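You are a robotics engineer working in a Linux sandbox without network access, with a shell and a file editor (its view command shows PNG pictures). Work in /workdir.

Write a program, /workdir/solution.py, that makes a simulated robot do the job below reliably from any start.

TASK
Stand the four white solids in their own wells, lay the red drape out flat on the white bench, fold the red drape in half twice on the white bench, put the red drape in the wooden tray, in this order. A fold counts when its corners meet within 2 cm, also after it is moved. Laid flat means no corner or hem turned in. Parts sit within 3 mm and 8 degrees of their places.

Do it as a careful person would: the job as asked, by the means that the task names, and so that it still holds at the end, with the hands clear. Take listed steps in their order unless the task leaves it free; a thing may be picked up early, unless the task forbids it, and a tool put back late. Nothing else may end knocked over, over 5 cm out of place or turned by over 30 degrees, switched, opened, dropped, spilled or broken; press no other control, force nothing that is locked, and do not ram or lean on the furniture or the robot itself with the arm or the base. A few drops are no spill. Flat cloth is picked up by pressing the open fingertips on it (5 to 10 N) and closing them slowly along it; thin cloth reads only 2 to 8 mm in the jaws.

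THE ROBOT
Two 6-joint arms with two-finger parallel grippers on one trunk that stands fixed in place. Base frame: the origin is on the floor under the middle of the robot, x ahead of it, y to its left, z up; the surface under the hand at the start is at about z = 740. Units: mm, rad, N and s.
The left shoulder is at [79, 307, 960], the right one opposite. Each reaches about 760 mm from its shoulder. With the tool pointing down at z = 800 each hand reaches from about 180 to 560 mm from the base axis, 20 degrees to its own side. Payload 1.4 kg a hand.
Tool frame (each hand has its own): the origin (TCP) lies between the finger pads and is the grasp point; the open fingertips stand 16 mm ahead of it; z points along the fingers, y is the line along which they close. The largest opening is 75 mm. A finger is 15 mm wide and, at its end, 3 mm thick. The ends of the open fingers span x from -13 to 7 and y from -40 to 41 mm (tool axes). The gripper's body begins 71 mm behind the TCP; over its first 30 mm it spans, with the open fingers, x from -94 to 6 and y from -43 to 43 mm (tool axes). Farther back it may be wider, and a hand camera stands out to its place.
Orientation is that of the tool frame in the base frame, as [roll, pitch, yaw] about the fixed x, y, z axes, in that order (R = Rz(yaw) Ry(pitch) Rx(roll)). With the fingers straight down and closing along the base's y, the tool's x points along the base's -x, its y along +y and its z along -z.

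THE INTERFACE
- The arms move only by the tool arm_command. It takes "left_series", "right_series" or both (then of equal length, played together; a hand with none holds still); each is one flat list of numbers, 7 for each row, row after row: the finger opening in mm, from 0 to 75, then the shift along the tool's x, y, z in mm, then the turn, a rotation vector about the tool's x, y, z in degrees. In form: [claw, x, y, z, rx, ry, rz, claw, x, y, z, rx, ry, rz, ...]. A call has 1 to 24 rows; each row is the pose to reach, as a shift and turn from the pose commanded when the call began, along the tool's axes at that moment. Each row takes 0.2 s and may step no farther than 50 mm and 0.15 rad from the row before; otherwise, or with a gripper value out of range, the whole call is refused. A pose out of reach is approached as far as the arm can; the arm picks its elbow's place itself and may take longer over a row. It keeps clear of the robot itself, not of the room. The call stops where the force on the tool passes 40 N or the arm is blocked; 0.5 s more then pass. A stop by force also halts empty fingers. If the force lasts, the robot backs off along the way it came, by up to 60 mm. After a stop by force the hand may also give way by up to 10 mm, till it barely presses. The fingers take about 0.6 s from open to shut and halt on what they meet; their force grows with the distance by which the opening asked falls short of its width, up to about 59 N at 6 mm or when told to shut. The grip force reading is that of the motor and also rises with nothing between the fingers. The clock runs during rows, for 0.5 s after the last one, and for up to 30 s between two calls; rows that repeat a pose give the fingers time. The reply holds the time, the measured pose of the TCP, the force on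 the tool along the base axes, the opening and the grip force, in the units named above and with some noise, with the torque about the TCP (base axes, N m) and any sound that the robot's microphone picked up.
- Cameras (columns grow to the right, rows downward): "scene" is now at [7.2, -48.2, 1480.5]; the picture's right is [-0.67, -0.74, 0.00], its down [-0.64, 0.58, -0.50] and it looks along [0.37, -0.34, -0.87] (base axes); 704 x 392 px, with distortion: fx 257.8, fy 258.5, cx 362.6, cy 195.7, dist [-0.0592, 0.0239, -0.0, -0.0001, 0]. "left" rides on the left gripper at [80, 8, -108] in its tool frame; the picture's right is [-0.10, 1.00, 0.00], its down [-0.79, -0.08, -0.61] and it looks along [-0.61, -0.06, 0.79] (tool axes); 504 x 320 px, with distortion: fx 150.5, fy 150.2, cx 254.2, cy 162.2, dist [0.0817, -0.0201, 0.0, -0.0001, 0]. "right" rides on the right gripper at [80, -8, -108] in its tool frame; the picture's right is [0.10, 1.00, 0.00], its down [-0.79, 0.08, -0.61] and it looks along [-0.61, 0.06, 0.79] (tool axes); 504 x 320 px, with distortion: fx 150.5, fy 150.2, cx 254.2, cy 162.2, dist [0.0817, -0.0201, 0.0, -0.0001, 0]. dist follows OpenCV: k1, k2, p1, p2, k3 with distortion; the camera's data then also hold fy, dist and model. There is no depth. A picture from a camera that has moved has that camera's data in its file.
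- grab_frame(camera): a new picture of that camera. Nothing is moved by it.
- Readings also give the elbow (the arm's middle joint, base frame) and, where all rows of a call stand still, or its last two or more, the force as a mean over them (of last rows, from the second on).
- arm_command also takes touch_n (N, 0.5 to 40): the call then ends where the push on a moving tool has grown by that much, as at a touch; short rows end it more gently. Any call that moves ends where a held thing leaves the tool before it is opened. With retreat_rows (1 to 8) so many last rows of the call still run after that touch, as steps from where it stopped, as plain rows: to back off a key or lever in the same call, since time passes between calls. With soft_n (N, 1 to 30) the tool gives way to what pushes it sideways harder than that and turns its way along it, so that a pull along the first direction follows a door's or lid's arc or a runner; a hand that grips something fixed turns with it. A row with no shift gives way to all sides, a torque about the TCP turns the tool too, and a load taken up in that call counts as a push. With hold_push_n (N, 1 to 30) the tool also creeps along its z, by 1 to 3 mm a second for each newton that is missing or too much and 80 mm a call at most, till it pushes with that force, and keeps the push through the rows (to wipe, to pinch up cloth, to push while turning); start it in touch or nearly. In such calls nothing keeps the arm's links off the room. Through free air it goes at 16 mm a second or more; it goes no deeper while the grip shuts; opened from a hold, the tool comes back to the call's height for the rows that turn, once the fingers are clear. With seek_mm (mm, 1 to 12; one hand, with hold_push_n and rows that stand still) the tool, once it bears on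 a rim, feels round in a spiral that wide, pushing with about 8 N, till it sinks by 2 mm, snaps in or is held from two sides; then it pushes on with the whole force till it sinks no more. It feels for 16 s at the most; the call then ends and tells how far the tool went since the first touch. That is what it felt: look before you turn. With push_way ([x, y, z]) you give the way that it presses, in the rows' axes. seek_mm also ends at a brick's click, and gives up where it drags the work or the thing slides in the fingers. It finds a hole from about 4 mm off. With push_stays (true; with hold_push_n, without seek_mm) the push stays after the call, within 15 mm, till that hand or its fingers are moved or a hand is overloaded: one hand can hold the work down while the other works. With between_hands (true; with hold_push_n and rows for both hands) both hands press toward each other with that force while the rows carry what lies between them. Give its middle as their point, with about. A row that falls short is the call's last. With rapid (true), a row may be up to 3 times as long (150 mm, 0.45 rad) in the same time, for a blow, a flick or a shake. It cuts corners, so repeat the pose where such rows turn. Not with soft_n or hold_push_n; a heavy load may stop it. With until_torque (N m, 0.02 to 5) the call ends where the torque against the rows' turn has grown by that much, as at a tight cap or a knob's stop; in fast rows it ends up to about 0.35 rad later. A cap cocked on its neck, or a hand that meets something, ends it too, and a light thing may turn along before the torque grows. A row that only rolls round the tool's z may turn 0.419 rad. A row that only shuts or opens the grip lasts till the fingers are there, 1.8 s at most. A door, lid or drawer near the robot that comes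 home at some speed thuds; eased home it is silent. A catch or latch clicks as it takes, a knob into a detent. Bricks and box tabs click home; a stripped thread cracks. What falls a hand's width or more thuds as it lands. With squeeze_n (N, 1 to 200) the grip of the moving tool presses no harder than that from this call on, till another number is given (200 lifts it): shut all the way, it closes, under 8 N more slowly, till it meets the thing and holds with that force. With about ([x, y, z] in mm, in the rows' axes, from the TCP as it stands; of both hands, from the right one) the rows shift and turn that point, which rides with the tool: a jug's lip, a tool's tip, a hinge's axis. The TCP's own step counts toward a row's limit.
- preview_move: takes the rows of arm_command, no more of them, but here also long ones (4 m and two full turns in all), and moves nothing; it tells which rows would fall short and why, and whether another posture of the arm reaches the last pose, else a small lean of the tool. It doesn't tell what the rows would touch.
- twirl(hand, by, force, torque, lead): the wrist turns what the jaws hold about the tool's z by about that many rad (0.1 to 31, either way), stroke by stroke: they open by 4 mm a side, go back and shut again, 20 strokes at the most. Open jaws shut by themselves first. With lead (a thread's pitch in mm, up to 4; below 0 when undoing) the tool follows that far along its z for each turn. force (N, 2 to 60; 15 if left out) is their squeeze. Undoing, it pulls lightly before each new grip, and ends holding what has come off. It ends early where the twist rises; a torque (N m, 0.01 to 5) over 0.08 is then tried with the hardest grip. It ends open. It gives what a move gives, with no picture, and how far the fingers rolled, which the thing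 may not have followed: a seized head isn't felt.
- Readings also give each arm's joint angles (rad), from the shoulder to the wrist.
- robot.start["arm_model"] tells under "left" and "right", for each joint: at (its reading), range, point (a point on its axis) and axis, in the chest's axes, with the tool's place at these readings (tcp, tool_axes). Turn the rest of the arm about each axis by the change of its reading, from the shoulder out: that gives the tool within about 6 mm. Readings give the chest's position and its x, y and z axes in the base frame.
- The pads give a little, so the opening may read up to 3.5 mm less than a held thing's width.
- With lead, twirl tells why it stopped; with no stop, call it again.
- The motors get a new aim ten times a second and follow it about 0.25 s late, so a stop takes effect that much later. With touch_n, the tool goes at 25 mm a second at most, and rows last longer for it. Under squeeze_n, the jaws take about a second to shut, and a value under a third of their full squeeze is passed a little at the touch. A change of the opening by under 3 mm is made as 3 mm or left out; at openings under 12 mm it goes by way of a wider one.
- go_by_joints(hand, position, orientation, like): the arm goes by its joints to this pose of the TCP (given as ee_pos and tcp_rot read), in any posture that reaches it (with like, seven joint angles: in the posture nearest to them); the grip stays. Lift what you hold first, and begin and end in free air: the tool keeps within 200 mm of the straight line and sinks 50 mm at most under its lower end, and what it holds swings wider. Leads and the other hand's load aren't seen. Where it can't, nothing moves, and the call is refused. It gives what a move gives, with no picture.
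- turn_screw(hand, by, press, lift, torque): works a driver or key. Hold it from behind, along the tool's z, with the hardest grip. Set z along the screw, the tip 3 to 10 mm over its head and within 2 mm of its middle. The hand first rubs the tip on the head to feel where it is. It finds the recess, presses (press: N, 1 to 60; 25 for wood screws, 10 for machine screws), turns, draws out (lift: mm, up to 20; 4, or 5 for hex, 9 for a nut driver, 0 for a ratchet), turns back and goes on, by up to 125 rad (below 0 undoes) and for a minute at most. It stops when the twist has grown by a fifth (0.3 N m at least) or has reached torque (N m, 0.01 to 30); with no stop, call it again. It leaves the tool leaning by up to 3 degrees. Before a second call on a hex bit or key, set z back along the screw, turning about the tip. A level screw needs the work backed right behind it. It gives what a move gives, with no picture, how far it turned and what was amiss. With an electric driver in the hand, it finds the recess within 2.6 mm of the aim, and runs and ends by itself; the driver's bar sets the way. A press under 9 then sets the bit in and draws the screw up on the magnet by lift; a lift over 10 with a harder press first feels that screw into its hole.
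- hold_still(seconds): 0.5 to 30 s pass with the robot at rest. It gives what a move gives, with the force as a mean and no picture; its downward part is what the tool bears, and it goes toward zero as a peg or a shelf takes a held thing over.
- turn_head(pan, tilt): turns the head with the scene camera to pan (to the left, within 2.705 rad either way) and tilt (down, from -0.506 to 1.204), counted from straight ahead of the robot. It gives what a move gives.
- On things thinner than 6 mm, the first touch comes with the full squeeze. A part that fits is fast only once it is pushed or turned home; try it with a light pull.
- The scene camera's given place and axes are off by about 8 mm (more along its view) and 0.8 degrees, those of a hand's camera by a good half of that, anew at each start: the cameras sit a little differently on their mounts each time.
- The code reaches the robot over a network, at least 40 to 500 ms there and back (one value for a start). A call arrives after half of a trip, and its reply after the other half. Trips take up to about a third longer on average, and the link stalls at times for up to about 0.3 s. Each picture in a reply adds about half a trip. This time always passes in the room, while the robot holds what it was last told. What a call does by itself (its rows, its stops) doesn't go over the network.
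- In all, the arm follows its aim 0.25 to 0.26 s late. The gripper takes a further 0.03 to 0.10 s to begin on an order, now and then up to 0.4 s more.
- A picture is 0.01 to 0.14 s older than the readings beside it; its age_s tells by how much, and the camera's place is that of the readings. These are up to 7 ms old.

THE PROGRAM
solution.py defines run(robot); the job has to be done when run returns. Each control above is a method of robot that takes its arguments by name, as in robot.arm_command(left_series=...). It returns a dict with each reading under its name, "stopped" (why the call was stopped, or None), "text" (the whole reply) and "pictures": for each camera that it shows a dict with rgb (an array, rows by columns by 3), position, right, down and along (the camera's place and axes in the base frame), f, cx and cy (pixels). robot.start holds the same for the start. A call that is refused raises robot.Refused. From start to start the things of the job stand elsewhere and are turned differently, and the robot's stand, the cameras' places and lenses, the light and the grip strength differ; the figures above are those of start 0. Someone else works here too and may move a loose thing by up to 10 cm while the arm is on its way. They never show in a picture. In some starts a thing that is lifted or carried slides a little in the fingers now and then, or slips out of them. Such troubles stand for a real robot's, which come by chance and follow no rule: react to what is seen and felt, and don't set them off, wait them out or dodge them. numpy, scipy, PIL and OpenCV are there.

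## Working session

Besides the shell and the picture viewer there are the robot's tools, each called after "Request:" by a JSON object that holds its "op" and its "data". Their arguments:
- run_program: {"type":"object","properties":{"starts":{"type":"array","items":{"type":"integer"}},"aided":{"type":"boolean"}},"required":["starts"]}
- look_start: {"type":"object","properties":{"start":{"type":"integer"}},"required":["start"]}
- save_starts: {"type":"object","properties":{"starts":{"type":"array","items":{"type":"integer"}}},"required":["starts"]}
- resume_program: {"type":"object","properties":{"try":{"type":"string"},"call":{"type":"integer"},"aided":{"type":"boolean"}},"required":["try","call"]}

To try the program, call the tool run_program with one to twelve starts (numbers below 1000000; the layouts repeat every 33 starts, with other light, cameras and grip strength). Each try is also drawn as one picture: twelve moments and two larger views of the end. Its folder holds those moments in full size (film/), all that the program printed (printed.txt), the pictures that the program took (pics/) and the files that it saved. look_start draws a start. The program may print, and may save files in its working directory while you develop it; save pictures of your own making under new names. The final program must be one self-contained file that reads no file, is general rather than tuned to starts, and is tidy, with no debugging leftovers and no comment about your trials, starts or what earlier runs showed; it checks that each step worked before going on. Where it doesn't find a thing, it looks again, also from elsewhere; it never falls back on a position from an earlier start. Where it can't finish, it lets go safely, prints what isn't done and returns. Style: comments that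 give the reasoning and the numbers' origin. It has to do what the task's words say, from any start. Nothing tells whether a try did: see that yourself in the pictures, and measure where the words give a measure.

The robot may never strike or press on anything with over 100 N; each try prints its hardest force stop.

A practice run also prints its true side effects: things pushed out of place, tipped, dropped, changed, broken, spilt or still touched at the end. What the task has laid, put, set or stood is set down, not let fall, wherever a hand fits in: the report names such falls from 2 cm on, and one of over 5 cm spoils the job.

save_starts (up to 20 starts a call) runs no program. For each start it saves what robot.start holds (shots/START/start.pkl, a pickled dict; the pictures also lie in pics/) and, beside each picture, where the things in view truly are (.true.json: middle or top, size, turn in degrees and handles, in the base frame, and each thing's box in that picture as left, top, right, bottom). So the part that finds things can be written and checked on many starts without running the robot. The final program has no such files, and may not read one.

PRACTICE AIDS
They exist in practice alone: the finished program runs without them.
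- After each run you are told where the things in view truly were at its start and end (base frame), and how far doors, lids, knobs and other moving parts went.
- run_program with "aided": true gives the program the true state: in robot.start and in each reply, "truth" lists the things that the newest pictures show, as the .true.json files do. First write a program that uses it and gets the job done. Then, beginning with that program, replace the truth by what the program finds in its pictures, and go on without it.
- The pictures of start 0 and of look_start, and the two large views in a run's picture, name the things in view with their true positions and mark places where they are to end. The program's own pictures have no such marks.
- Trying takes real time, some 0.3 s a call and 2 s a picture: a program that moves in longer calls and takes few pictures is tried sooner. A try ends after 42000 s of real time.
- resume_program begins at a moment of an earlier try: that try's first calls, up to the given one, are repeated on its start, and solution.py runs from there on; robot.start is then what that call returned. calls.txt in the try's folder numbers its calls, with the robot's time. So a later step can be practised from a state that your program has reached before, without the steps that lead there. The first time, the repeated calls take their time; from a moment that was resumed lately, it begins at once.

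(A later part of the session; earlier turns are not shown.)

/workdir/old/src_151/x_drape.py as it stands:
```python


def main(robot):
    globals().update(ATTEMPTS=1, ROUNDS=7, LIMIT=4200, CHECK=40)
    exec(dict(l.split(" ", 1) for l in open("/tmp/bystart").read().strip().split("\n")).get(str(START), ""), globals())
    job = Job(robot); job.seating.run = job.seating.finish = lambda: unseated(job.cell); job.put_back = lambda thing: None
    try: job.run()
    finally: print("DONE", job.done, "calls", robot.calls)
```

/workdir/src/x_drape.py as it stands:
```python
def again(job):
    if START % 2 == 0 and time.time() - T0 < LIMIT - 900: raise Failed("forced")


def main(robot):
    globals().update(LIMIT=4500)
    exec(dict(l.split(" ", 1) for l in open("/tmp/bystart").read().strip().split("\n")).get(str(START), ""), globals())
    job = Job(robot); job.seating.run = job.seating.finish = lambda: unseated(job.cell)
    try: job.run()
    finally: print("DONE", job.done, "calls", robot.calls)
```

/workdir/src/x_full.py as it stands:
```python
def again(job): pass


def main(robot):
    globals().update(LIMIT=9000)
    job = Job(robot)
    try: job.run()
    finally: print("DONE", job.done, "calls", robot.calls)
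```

View /workdir/v/a.png

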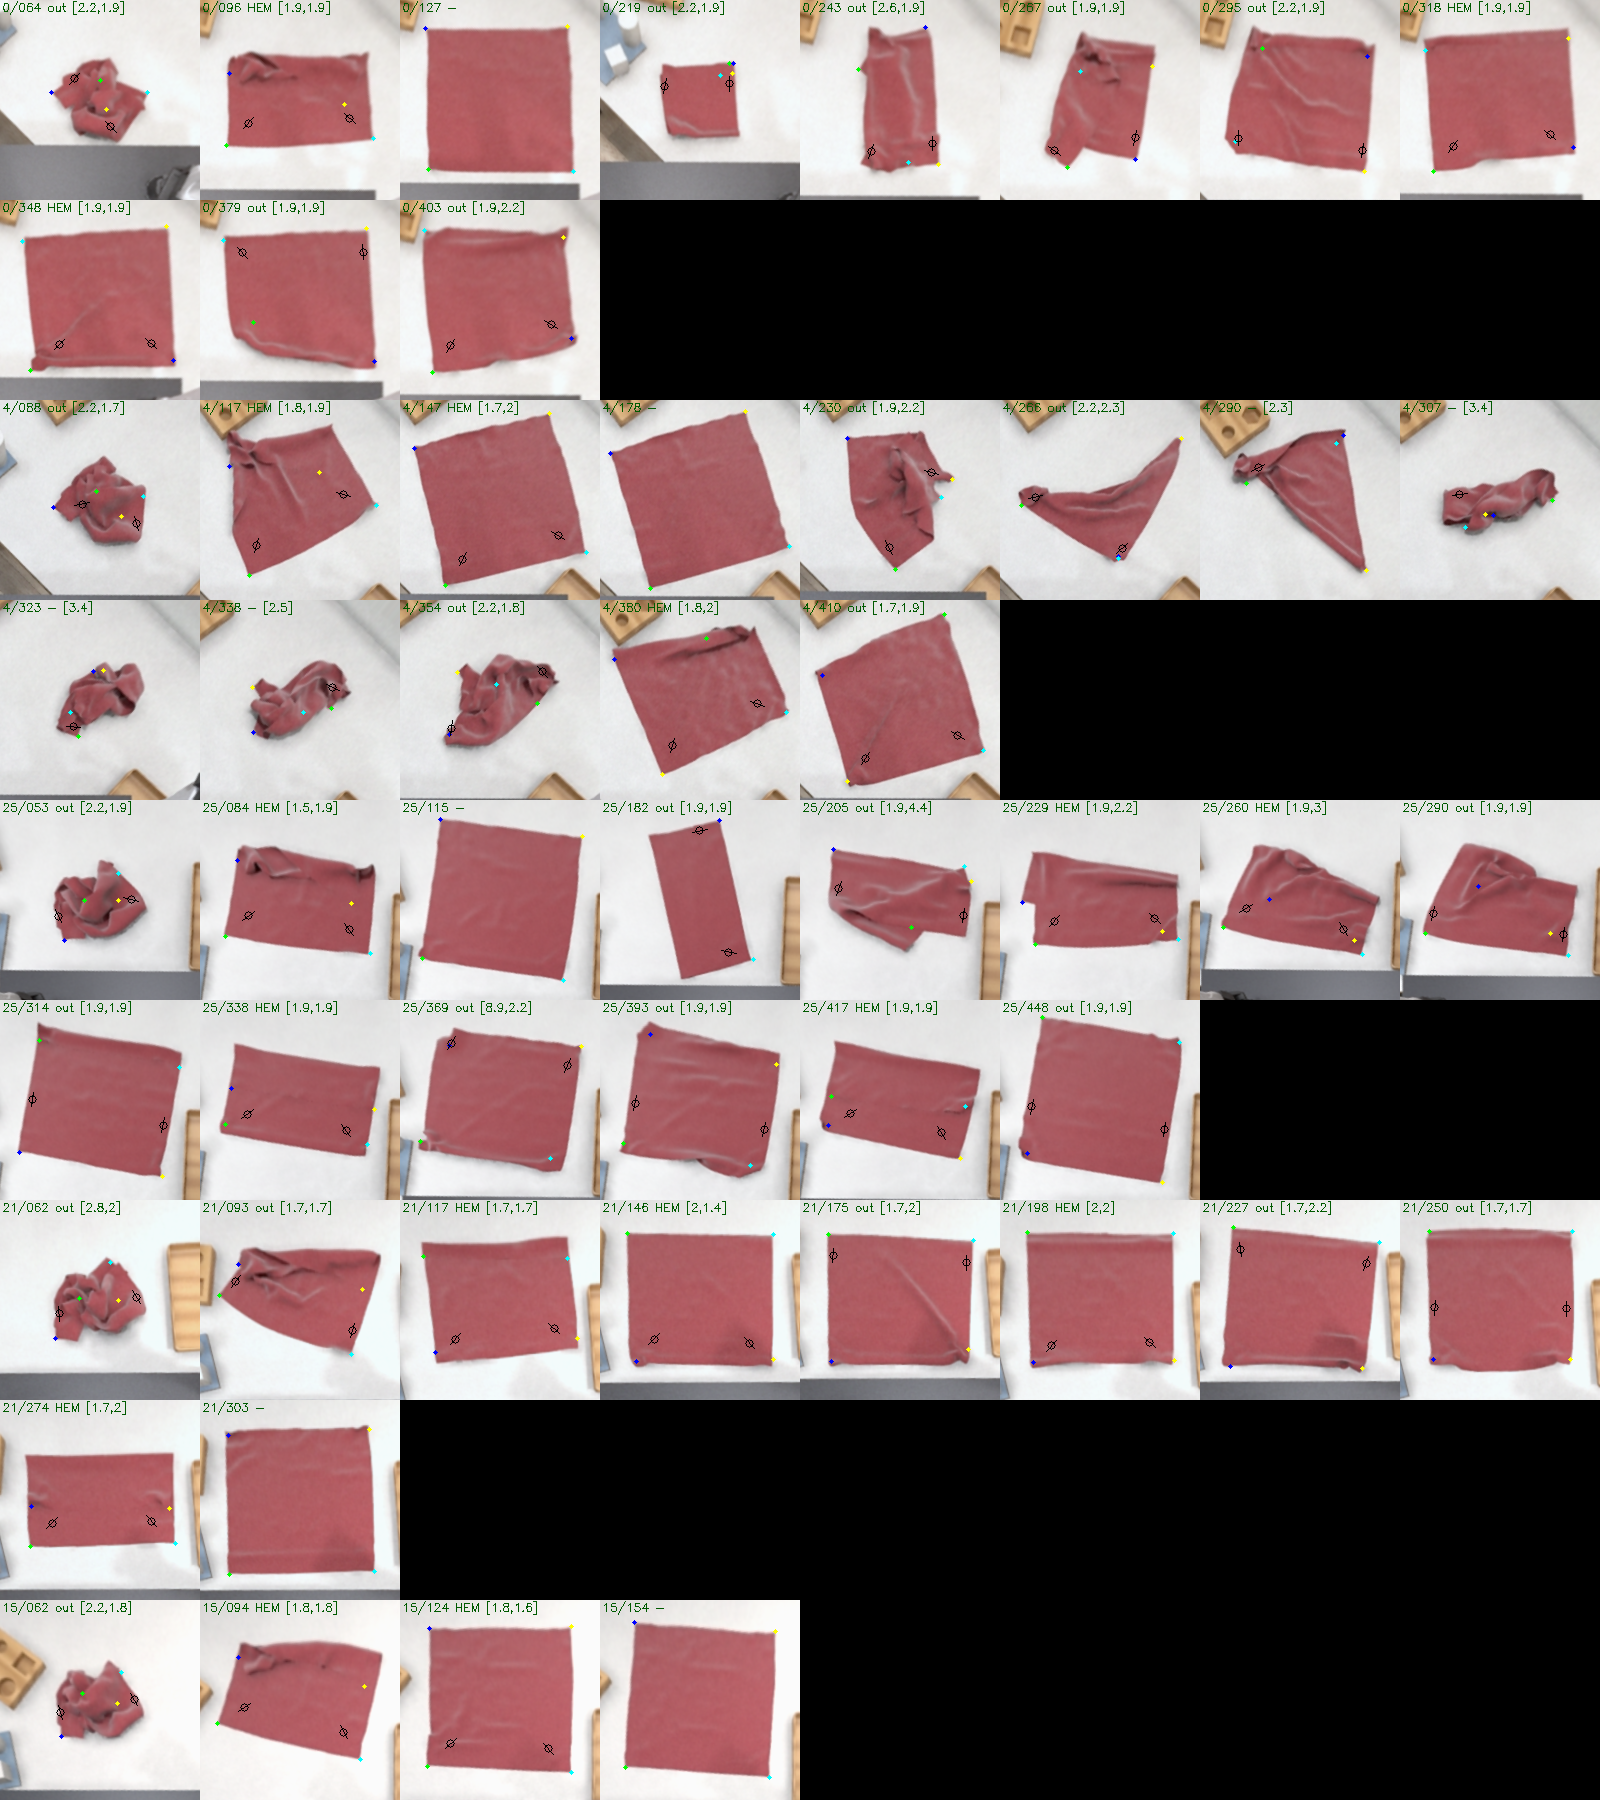

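```bash
cd /workdir && cat tools/b.sh && wc -l src/*
```

```text
#!/bin/bash
# b.sh [extra files]: concatenates src/NN_*.py and the extras into solution.py
cd /workdir; python3 - "$@" <<'P'
import sys,glob
fs=sorted(glob.glob('src/[0-9]*.py'))+['src/'+a for a in sys.argv[1:]]
s='\n\n\n'.join(open(f).read().strip('\n') for f in fs)+'\n'
if len(sys.argv)==1: s=''.join(l for l in s.splitlines(True) if not l.rstrip().endswith('# dev'))
compile(s,'solution.py','exec');open('solution.py','w').write(s);print(len(s.splitlines()),'lines')
P
date
    78 src/00_head.py
   124 src/10_kin.py
   312 src/20_motion.py
   150 src/30_view.py
   189 src/35_body.py
   117 src/40_calib.py
   164 src/45_find_solids.py
   289 src/50_cell.py
   314 src/60_solids.py
    92 src/65_room.py
   133 src/70_see_drape.py
   502 src/75_hands.py
   257 src/80_spread.py
   173 src/85_fold.py
   106 src/88_stow.py
    88 src/90_job.py
   111 src/x_dev.py
    10 src/x_drape.py
     8 src/x_full.py
    21 src/x_job.py
     6 src/x_run.py
  3244 total
```

```bash
cd /workdir && cat src/00_head.py src/90_job.py && cat x_dev.py x_drape.py x_full.py 2>/dev/null || ls . src
```

```text
"""Seat four solids in their wells, then spread, fold and stow a drape."""
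import copy
import itertools
import re

import cv2
import numpy as np
from scipy.optimize import least_squares
from scipy.spatial.distance import cdist
from scipy.spatial.transform import Rotation

BENCH_Z = 740.0
UP = np.array([0.0, 0.0, 1.0])


class Failed(Exception):
    """A step could not be done; the text says why."""


class Stopped(Failed):
    """A move ended before its last row."""


class Moved(Failed):
    """A thing is not where it was seen, or was not gripped; nothing is spoilt yet."""


def rx(a):
    c, s = np.cos(a), np.sin(a)
    return np.array([[1, 0, 0], [0, c, -s], [0, s, c]])


def ry(a):
    c, s = np.cos(a), np.sin(a)
    return np.array([[c, 0, s], [0, 1, 0], [-s, 0, c]])


def rz(a):
    c, s = np.cos(a), np.sin(a)
    return np.array([[c, -s, 0], [s, c, 0], [0, 0, 1]])


def turn_matrix(vector):
    return cv2.Rodrigues(np.asarray(vector, float))[0]


def turn_vector(matrix):
    return cv2.Rodrigues(np.asarray(matrix, float))[0].ravel()


def norm(v):
    return np.linalg.norm(v, axis=-1)


def unit(v):
    v = np.asarray(v, float)
    return v / np.maximum(norm(v), 1e-9)[..., None]


def heading(v):
    return np.arctan2(v[1], v[0])


def level(angle):
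    """The level unit vector with that heading."""
    return np.array([np.cos(angle), np.sin(angle), 0.0])


def wrap(angle, period=2 * np.pi):
    return (angle + period / 2) % period - period / 2


def at_height(p, z):
    return np.array([p[0], p[1], z], float)


def first(items):
    return items[0]
# -------------------------------------------------------------------- the job

STEPS = ["stand the solids in their wells", "lay the drape out flat", "fold the drape twice",
         "put the drape in the tray"]
ATTEMPTS = 5


class Job:
    """The steps in their order, each begun again when it goes wrong."""

    def __init__(self, robot):
        self.cell = Cell(robot)
        self.hands = Hands(self.cell)
        self.seating, self.spreading = Seating(self.cell), Spreading(self.hands)
        self.done = 0  # how many of the steps

    def persist(self, step):
        """Run a step, and again as long as it fails before it has disturbed the drape."""
        for _ in range(3):
            try:
                return step()
            except Moved as trouble:
                print(f"Looking again: {trouble}.")
                self.hands.give_up(self.spreading.site)
        raise Failed("the drape could not be gripped")

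    def drape(self):
        for _ in range(ATTEMPTS):
            self.done = 1
            self.spreading.run()
            try:
                self.done, folding = 2, Folding(self.hands, self.spreading.site)
                sides("flat")  # dev
                self.persist(folding.first)
                stowing = Stowing(self.hands, self.persist(folding.second))
                self.done = 3
                self.persist(stowing.run)
                self.done = 4
                sides("end"); again(self)  # dev
                return
            except Failed as trouble:
                print(f"Laying the drape out again: {trouble}.")
                self.hands.give_up(self.spreading.site)
                self.spreading.folded, self.spreading.by_hem = True, 0
        raise Failed("the drape did not come out right in any attempt")

    def work(self):
        self.cell.survey()
        self.seating.run()
        print("SEATED call", SPY[0].calls, "real %.0f" % (time.time() - T0)); keep(self.cell)  # dev
        self.drape()

    def free_hands(self):
        """After a step has been given up: let go of what is still held, and stand clear."""
        if any(arm.claw == 0 for arm in self.cell.arms):
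            self.hands.give_up(self.spreading.site)
        self.cell.park(self.cell.arms)

    def put_back(self, thing):
        """Slide the tray or the holder back to where it stood, or up to 25 mm short of it if that is easier."""
        cell, home = self.cell, self.cell.homes.get(thing and thing.name)
        if not home:
            return
        cell.glance()
        for short in 25, 10, 0:
            print("   from home", thing.name, (thing.p - home.p)[:2], round(np.degrees(wrap(thing.yaw - home.yaw))))  # dev
            if norm(thing.p - home.p) < 36 and abs(wrap(thing.yaw - home.yaw)) < 0.35:
                break
            goals = [home] + [home.at(home.p + short * level(way)) for way in np.arange(8) * np.pi / 4]
            cell.shift(thing, max(goals, key=lambda goal: min(cell.shift_plan(thing, goal)[0], 0.4)
                                  - 0.05 * (goal is not home) + can_slide(cell, thing, goal)))
            if thing is cell.holder and self.done:
                self.seating.finish()

    def run(self):
        cell = self.cell
        for part in (self.work, self.free_hands, lambda: self.put_back(cell.tray),
                     lambda: self.put_back(cell.holder), self.free_hands):
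            try:
                part()
            except (Failed, cell.robot.Refused) as trouble:
                print(f"Giving this up: {trouble}.")
                print(traceback.format_exc())  # dev
        print("Not done: " + "; ".join(STEPS[self.done:]) + "." if self.done < len(STEPS) else "All steps are done.")


def run(robot):
    Job(robot).run()
.:
old
pics
runs
shots
solution.py
src
start0
tools
v

src:
00_head.py
10_kin.py
20_motion.py
30_view.py
35_body.py
40_calib.py
45_find_solids.py
50_cell.py
60_solids.py
65_room.py
70_see_drape.py
75_hands.py
80_spread.py
85_fold.py
88_stow.py
90_job.py
x_dev.py
x_drape.py
x_full.py
x_job.py
x_run.py
```

```bash
cd /workdir && cat src/x_dev.py src/x_drape.py src/x_full.py src/x_run.py
```

```text
import os, pickle, time, traceback
np.set_printoptions(precision=1, suppress=True, linewidth=170)
T0, LIMIT = time.time(), 3300
_log = open("log.txt", "w")
_texts = open("texts.txt", "w")
def print(*a):
    _log.write(" ".join(map(str, a)).replace(".0,", ",").replace(".0]", "]") + "\n"); _log.flush()
TRUTH, SPY = {}, []
START = int(os.getcwd().split("start")[-1].split("_")[0]) if "start" in os.getcwd() else -1
def show(view, things, tag, points=(), scale=2):
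    im = cv2.resize(np.clip(view.colour[..., ::-1] * 215, 0, 255).astype(np.uint8), None, fx=scale, fy=scale, interpolation=cv2.INTER_CUBIC)
    sets = [t.place(t.edges(view.p)[0]) for t in things if t] + [np.reshape(p, (-1, 3)) for p in points]
    for P, col in zip(sets, itertools.cycle([(0, 255, 0), (255, 0, 0), (0, 255, 255), (255, 0, 255), (255, 255, 0)])):
        for u in view.project(P):
            if abs(u).max() < 5000: cv2.circle(im, tuple(int(round(16 * ((x + .5) * scale - .5))) for x in u), 16 if len(P) > 8 else 40, col, -1, cv2.LINE_AA, 4)
    name = "dbg_%03d_%s" % (SPY[0].calls, tag); cv2.imwrite(name + ".jpg", im)
    v = copy.copy(view); v.evidence = {}; v.colour = v.colour.astype(np.float16); v.grey = None
    pickle.dump(dict(view={k: x for k, x in v.__dict__.items() if k != "camera"}, things=[(t.name, t.p, t.R) for t in things if t], points=points, truth=dict(TRUTH)), open(name + ".pkl", "wb"))
def miss(solid):
    t = next((t for n, t in TRUTH.items() if n.endswith(solid.name) and "centre" in t), None)
    return t and "vs truth %s tilt %.0f/%d" % (solid.p - t["centre"], np.degrees(np.arccos(min(1, solid.R[2, 2]))), t["tilt"])
class Spy:
    """Counts calls and keeps the truth."""
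    def __init__(self, robot):
        self._r = robot; self.start = robot.start; self.Refused = robot.Refused; self.calls = 0; self.truth = TRUTH; SPY.append(self); self._see(robot.start)
    def _see(self, r):
        self.truth.update({t["name"]: t for t in r.get("truth") or []})
    def __getattr__(self, name):
        f = getattr(self._r, name)
        def call(**kw):
            if time.time() - T0 > LIMIT: raise TimeoutError("dev limit")
            self.calls += 1; r = f(**kw); self._see(r)
            _texts.write("%d %s %r\n" % (self.calls, name, {k: v for k, v in r.items() if k in ("text", "stopped")})); _texts.flush()
            return r
        return call
def run(robot):
    try: main(Spy(robot))
    except Exception: print(traceback.format_exc())
    print("real %.0f cpu %.0f" % (time.time() - T0, time.process_time()))
def drape(tag=""):
    d = TRUTH.get("red drape")
    if d: print("DRAPE", tag, d["own_corners"], "open", d["lies_open"], "top", d["top_z"], "call", SPY[0].calls, "real %.0f" % (time.time() - T0))
def keep(cell, **more):
    g = cell.first_glance, cell.robot, cell.reply; cell.first_glance = cell.robot = cell.reply = None
    def plain(o):
        if isinstance(o, (Arm, Camera, Prism)): return {k: v for k, v in o.__dict__.items() if k != "arm"}
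    pickle.dump(dict(arms=[plain(a) for a in cell.arms], cams=[plain(c) for c in cell.cameras.values()], things={k: plain(getattr(cell, k)) for k in ("holder", "tray", "board", "bench")},
                     solids={k: (s.p, s.R) for k, s in cell.solids.items()}, seated=cell.seated, homes={k: (s.p, s.R) for k, s in cell.homes.items()}, more=more), open("keep_%03d.pkl" % SPY[0].calls, "wb"))
    cell.first_glance, cell.robot, cell.reply = g
def restore(robot, run, call):
    d = pickle.load(open("/workdir/runs/%s/keep_%03d.pkl" % (run, call), "rb")); robot.calls = call
    robot.start = dict(pickle.load(open("/workdir/shots/0/start.pkl", "rb")), **{k: v for k, v in robot.start.items() if k != "pictures"})
    c = Cell(robot)
    for o, s in zip(c.arms + list(c.cameras.values()), d["arms"] + d["cams"]): o.__dict__.update(s)
    for k, s in d["things"].items(): o = copy.copy(HOLDER); o.__dict__.update(s); setattr(c, k, o)
    shapes = {s.name: s for s in SOLIDS + [HOLDER, TRAY]}
    c.solids = {k: shapes[k].at(*v) for k, v in d["solids"].items()}; c.homes = {k: shapes[k].at(*v) for k, v in d["homes"].items()}; c.seated = d["seated"]
    return c, d["more"]
def own(): return np.array(TRUTH["red drape"]["own_corners"], float) * [1, 1, 0] + BENCH_Z * UP
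def variant():
    v = open("/tmp/variants").read().split("\n"); open("/tmp/variants", "w").write("\n".join(v[1:])); print("VARIANT", v[0]); return eval("dict(%s)" % v[0])
def tips(cell): print("     tips", *[fingertips(a.pose) for a in cell.arms if a.claw == 0], [a.width for a in cell.arms if a.claw == 0])
def is_corner(p): return "red drape" in TRUTH and "".join(str(i) for i, d in enumerate(norm(own() - p)) if d < 25)
def gaps(n, R):
    """Where the corners lie from the lowest one, in axes R (x toward the free hems)."""
    if "red drape" not in TRUTH: return
    o = np.array(TRUTH["red drape"]["own_corners"], float) @ R
    if n == 1:
        o = o[np.argsort(-o[:, 1])]; pairs = [p[np.argsort(p[:, 2])] for p in (o[:2], o[2:])]
        print("GAPS1", *[(p[1] - p[0]).round() for p in pairs], "worst %.0f" % max(norm(p[1] - p[0]) for p in pairs))
    else:
        o = o[np.argsort(o[:, 2])]; print("GAPS%d" % n, *(o[1:] - o[0]).round(), "worst %.0f xy %.0f" % (cdist(o, o).max(), cdist(o[:, :2], o[:, :2]).max()))
def inframe(cell, f):
    if "red drape" in TRUTH: print("   FRAME corners", *((np.array(TRUTH["red drape"]["own_corners"]) - f.p) @ f.R).round(), "tips", *[((fingertips(a.pose) - f.p) @ f.R).round() for a in cell.arms if a.claw == 0])
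def layers(spine):
    if "red drape" in TRUTH:
        o = np.array(TRUTH["red drape"]["own_corners"], float) @ rz(heading(-spine))
        print("GAPS3", *(o - o.mean(0)).round(), "worst %.0f" % cdist(o, o).max())
FRAME = []
def trace(cell, tag, frame=None, look=None):
    """Corners in their own order, in a frame."""
    if frame is not None: FRAME[:] = [frame]
    if "red drape" not in TRUTH: return
    f = FRAME[0]
    if look is not False: show(cell.look(*([look] if look else [])), [], tag)
    o = (np.array(TRUTH["red drape"]["own_corners"], float) - f.p) @ f.R
    s = lambda v: ",".join("%d" % round(x) for x in v)
    print("T", tag, "x", s(o[:, 0]), "y", s(o[:, 1]), "z", s(o[:, 2]), "top %d" % (TRUTH["red drape"]["top_z"] - 740), *["tip %s w%.1f" % (s((fingertips(a.pose) - f.p) @ f.R), a.width) for a in cell.arms if a.pose[0][2] < 800 or a.claw == 0],
          "WORST %d" % cdist(o, o).max() if cdist(o, o).max() < 100 else "")
def sides(tag):
    if "red drape" not in TRUTH: return
    d = TRUTH["red drape"]; o = np.array(d["own_corners"], float); s = norm(o - np.roll(o, -1, 0))
    v = np.append(s, norm(o[:2] - o[2:])).round() if "flat" in tag else np.sort(s)[:2].round() if tag == "fold1" else round(cdist(o, o).max())
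    print("RESULT", tag, v, "z", o[:, 2] - 740, "top", d["top_z"] - 740, "open", d["lies_open"], "call", SPY[0].calls, "real %.0f" % (time.time() - T0))
def unseated(cell):
    """Practice without the first step: the solids on the board are obstacles."""
    if not cell.seated:
        for s in SOLIDS:
            t = next((t for n, t in TRUTH.items() if n.endswith(s.name) and "centre" in t), None)
            if t: cell.solids[s.name] = s.at(np.array(t["centre"], float))
def close_up(hands, quad):
    try: close_up1(hands, quad)
    except Exception as e: print("close_up", repr(e))
def close_up1(hands, quad):
    """Pictures of the packet's far right corner."""
    cell = hands.cell; spot = quad.corners[3] - 25 * (quad.out[2] + quad.out[3])
    grips = hands.grips(cell.right, dabs(spot, quad.out[3]))
    if grips:
        g = max(grips, key=lambda g: g.R[:, 0] @ unit(quad.corners[3] - quad.p) + g.merit)
        cell.travel(g.arm, *g.pose(LIFT), claw=75.0, rest=0); cell.move(g.arm, *g.pose(22), step=20, rest=3)
        show(cell.look(g.arm), [], "close", [quad.corners]); cell.move(g.arm, *g.pose(LIFT), rest=0)
def again(job):
    if START % 2 == 0 and time.time() - T0 < LIMIT - 900: raise Failed("forced")


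def main(robot):
    globals().update(LIMIT=4500)
    exec(dict(l.split(" ", 1) for l in open("/tmp/bystart").read().strip().split("\n")).get(str(START), ""), globals())
    job = Job(robot); job.seating.run = job.seating.finish = lambda: unseated(job.cell)
    try: job.run()
    finally: print("DONE", job.done, "calls", robot.calls)
def again(job): pass


def main(robot):
    globals().update(LIMIT=9000)
    job = Job(robot)
    try: job.run()
    finally: print("DONE", job.done, "calls", robot.calls)


def main(robot):
    v = variant(); exec(v.get("x", ""), globals())
    c, more = restore(robot, v["run"], v["call"]); h = Hands(c); L, R = c.arms
    exec(open("/tmp/exp.py").read(), {**globals(), **locals()})
```

```bash
cd /workdir && echo "0 LIMIT=5" > /tmp/bystart && tools/b.sh x_dev.py x_drape.py
```

```text
3243 lines
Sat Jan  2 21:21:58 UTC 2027
```

Request:
{"op": "run_program", "data": {"starts": [0], "aided": true}}

```text
start 0: the program ran to its end; ended at 5 s after 2 calls; force stops 0; side effects: none; picture: runs/154_start0/film.png
truly, at the start (base frame, mm): wooden holder middle [661.0, -84.0, 752.0], turned -14.0 degrees; white cube middle [446.0, 107.0, 770.0], turned -65.0 degrees; white cylinder middle [517.0, 72.0, 783.0], turned -159.0 degrees; white six-sided prism middle [587.0, 165.0, 779.0], turned -21.0 degrees; white ball middle [507.0, 202.0, 774.0], turned -136.0 degrees; red drape middle [317.0, -185.0, 758.0], its own corners [[366.0, -192.0, 741.0], [332.0, -60.0, 741.0], [288.0, -206.0, 748.0], [332.0, -317.0, 741.0]], 23% lying open; white bench top [450.0, -252.0, 740.0], turned 45.0 degrees; parts board middle [504.0, 144.0, 747.0], turned -136.0 degrees; wooden tray middle [86.0, -474.0, 754.0], turned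 -145.0 degrees
truly, at the end (base frame, mm): wooden holder middle [661.0, -84.0, 752.0], turned -14.0 degrees; white cube middle [446.0, 107.0, 770.0], turned -65.0 degrees; white cylinder middle [517.0, 72.0, 783.0], turned -159.0 degrees; white six-sided prism middle [587.0, 165.0, 779.0], turned -21.0 degrees; white ball middle [507.0, 202.0, 774.0], turned -136.0 degrees; red drape middle [317.0, -185.0, 758.0], its own corners [[366.0, -192.0, 741.0], [332.0, -60.0, 741.0], [288.0, -206.0, 748.0], [332.0, -317.0, 741.0]], 23% lying open; white bench top [450.0, -252.0, 740.0], turned 45.0 degrees; drape tray top [86.0, -474.0, 745.0], turned -145.0 degrees; wooden tray middle [86.0, -474.0, 754.0], turned -145.0 degrees
```

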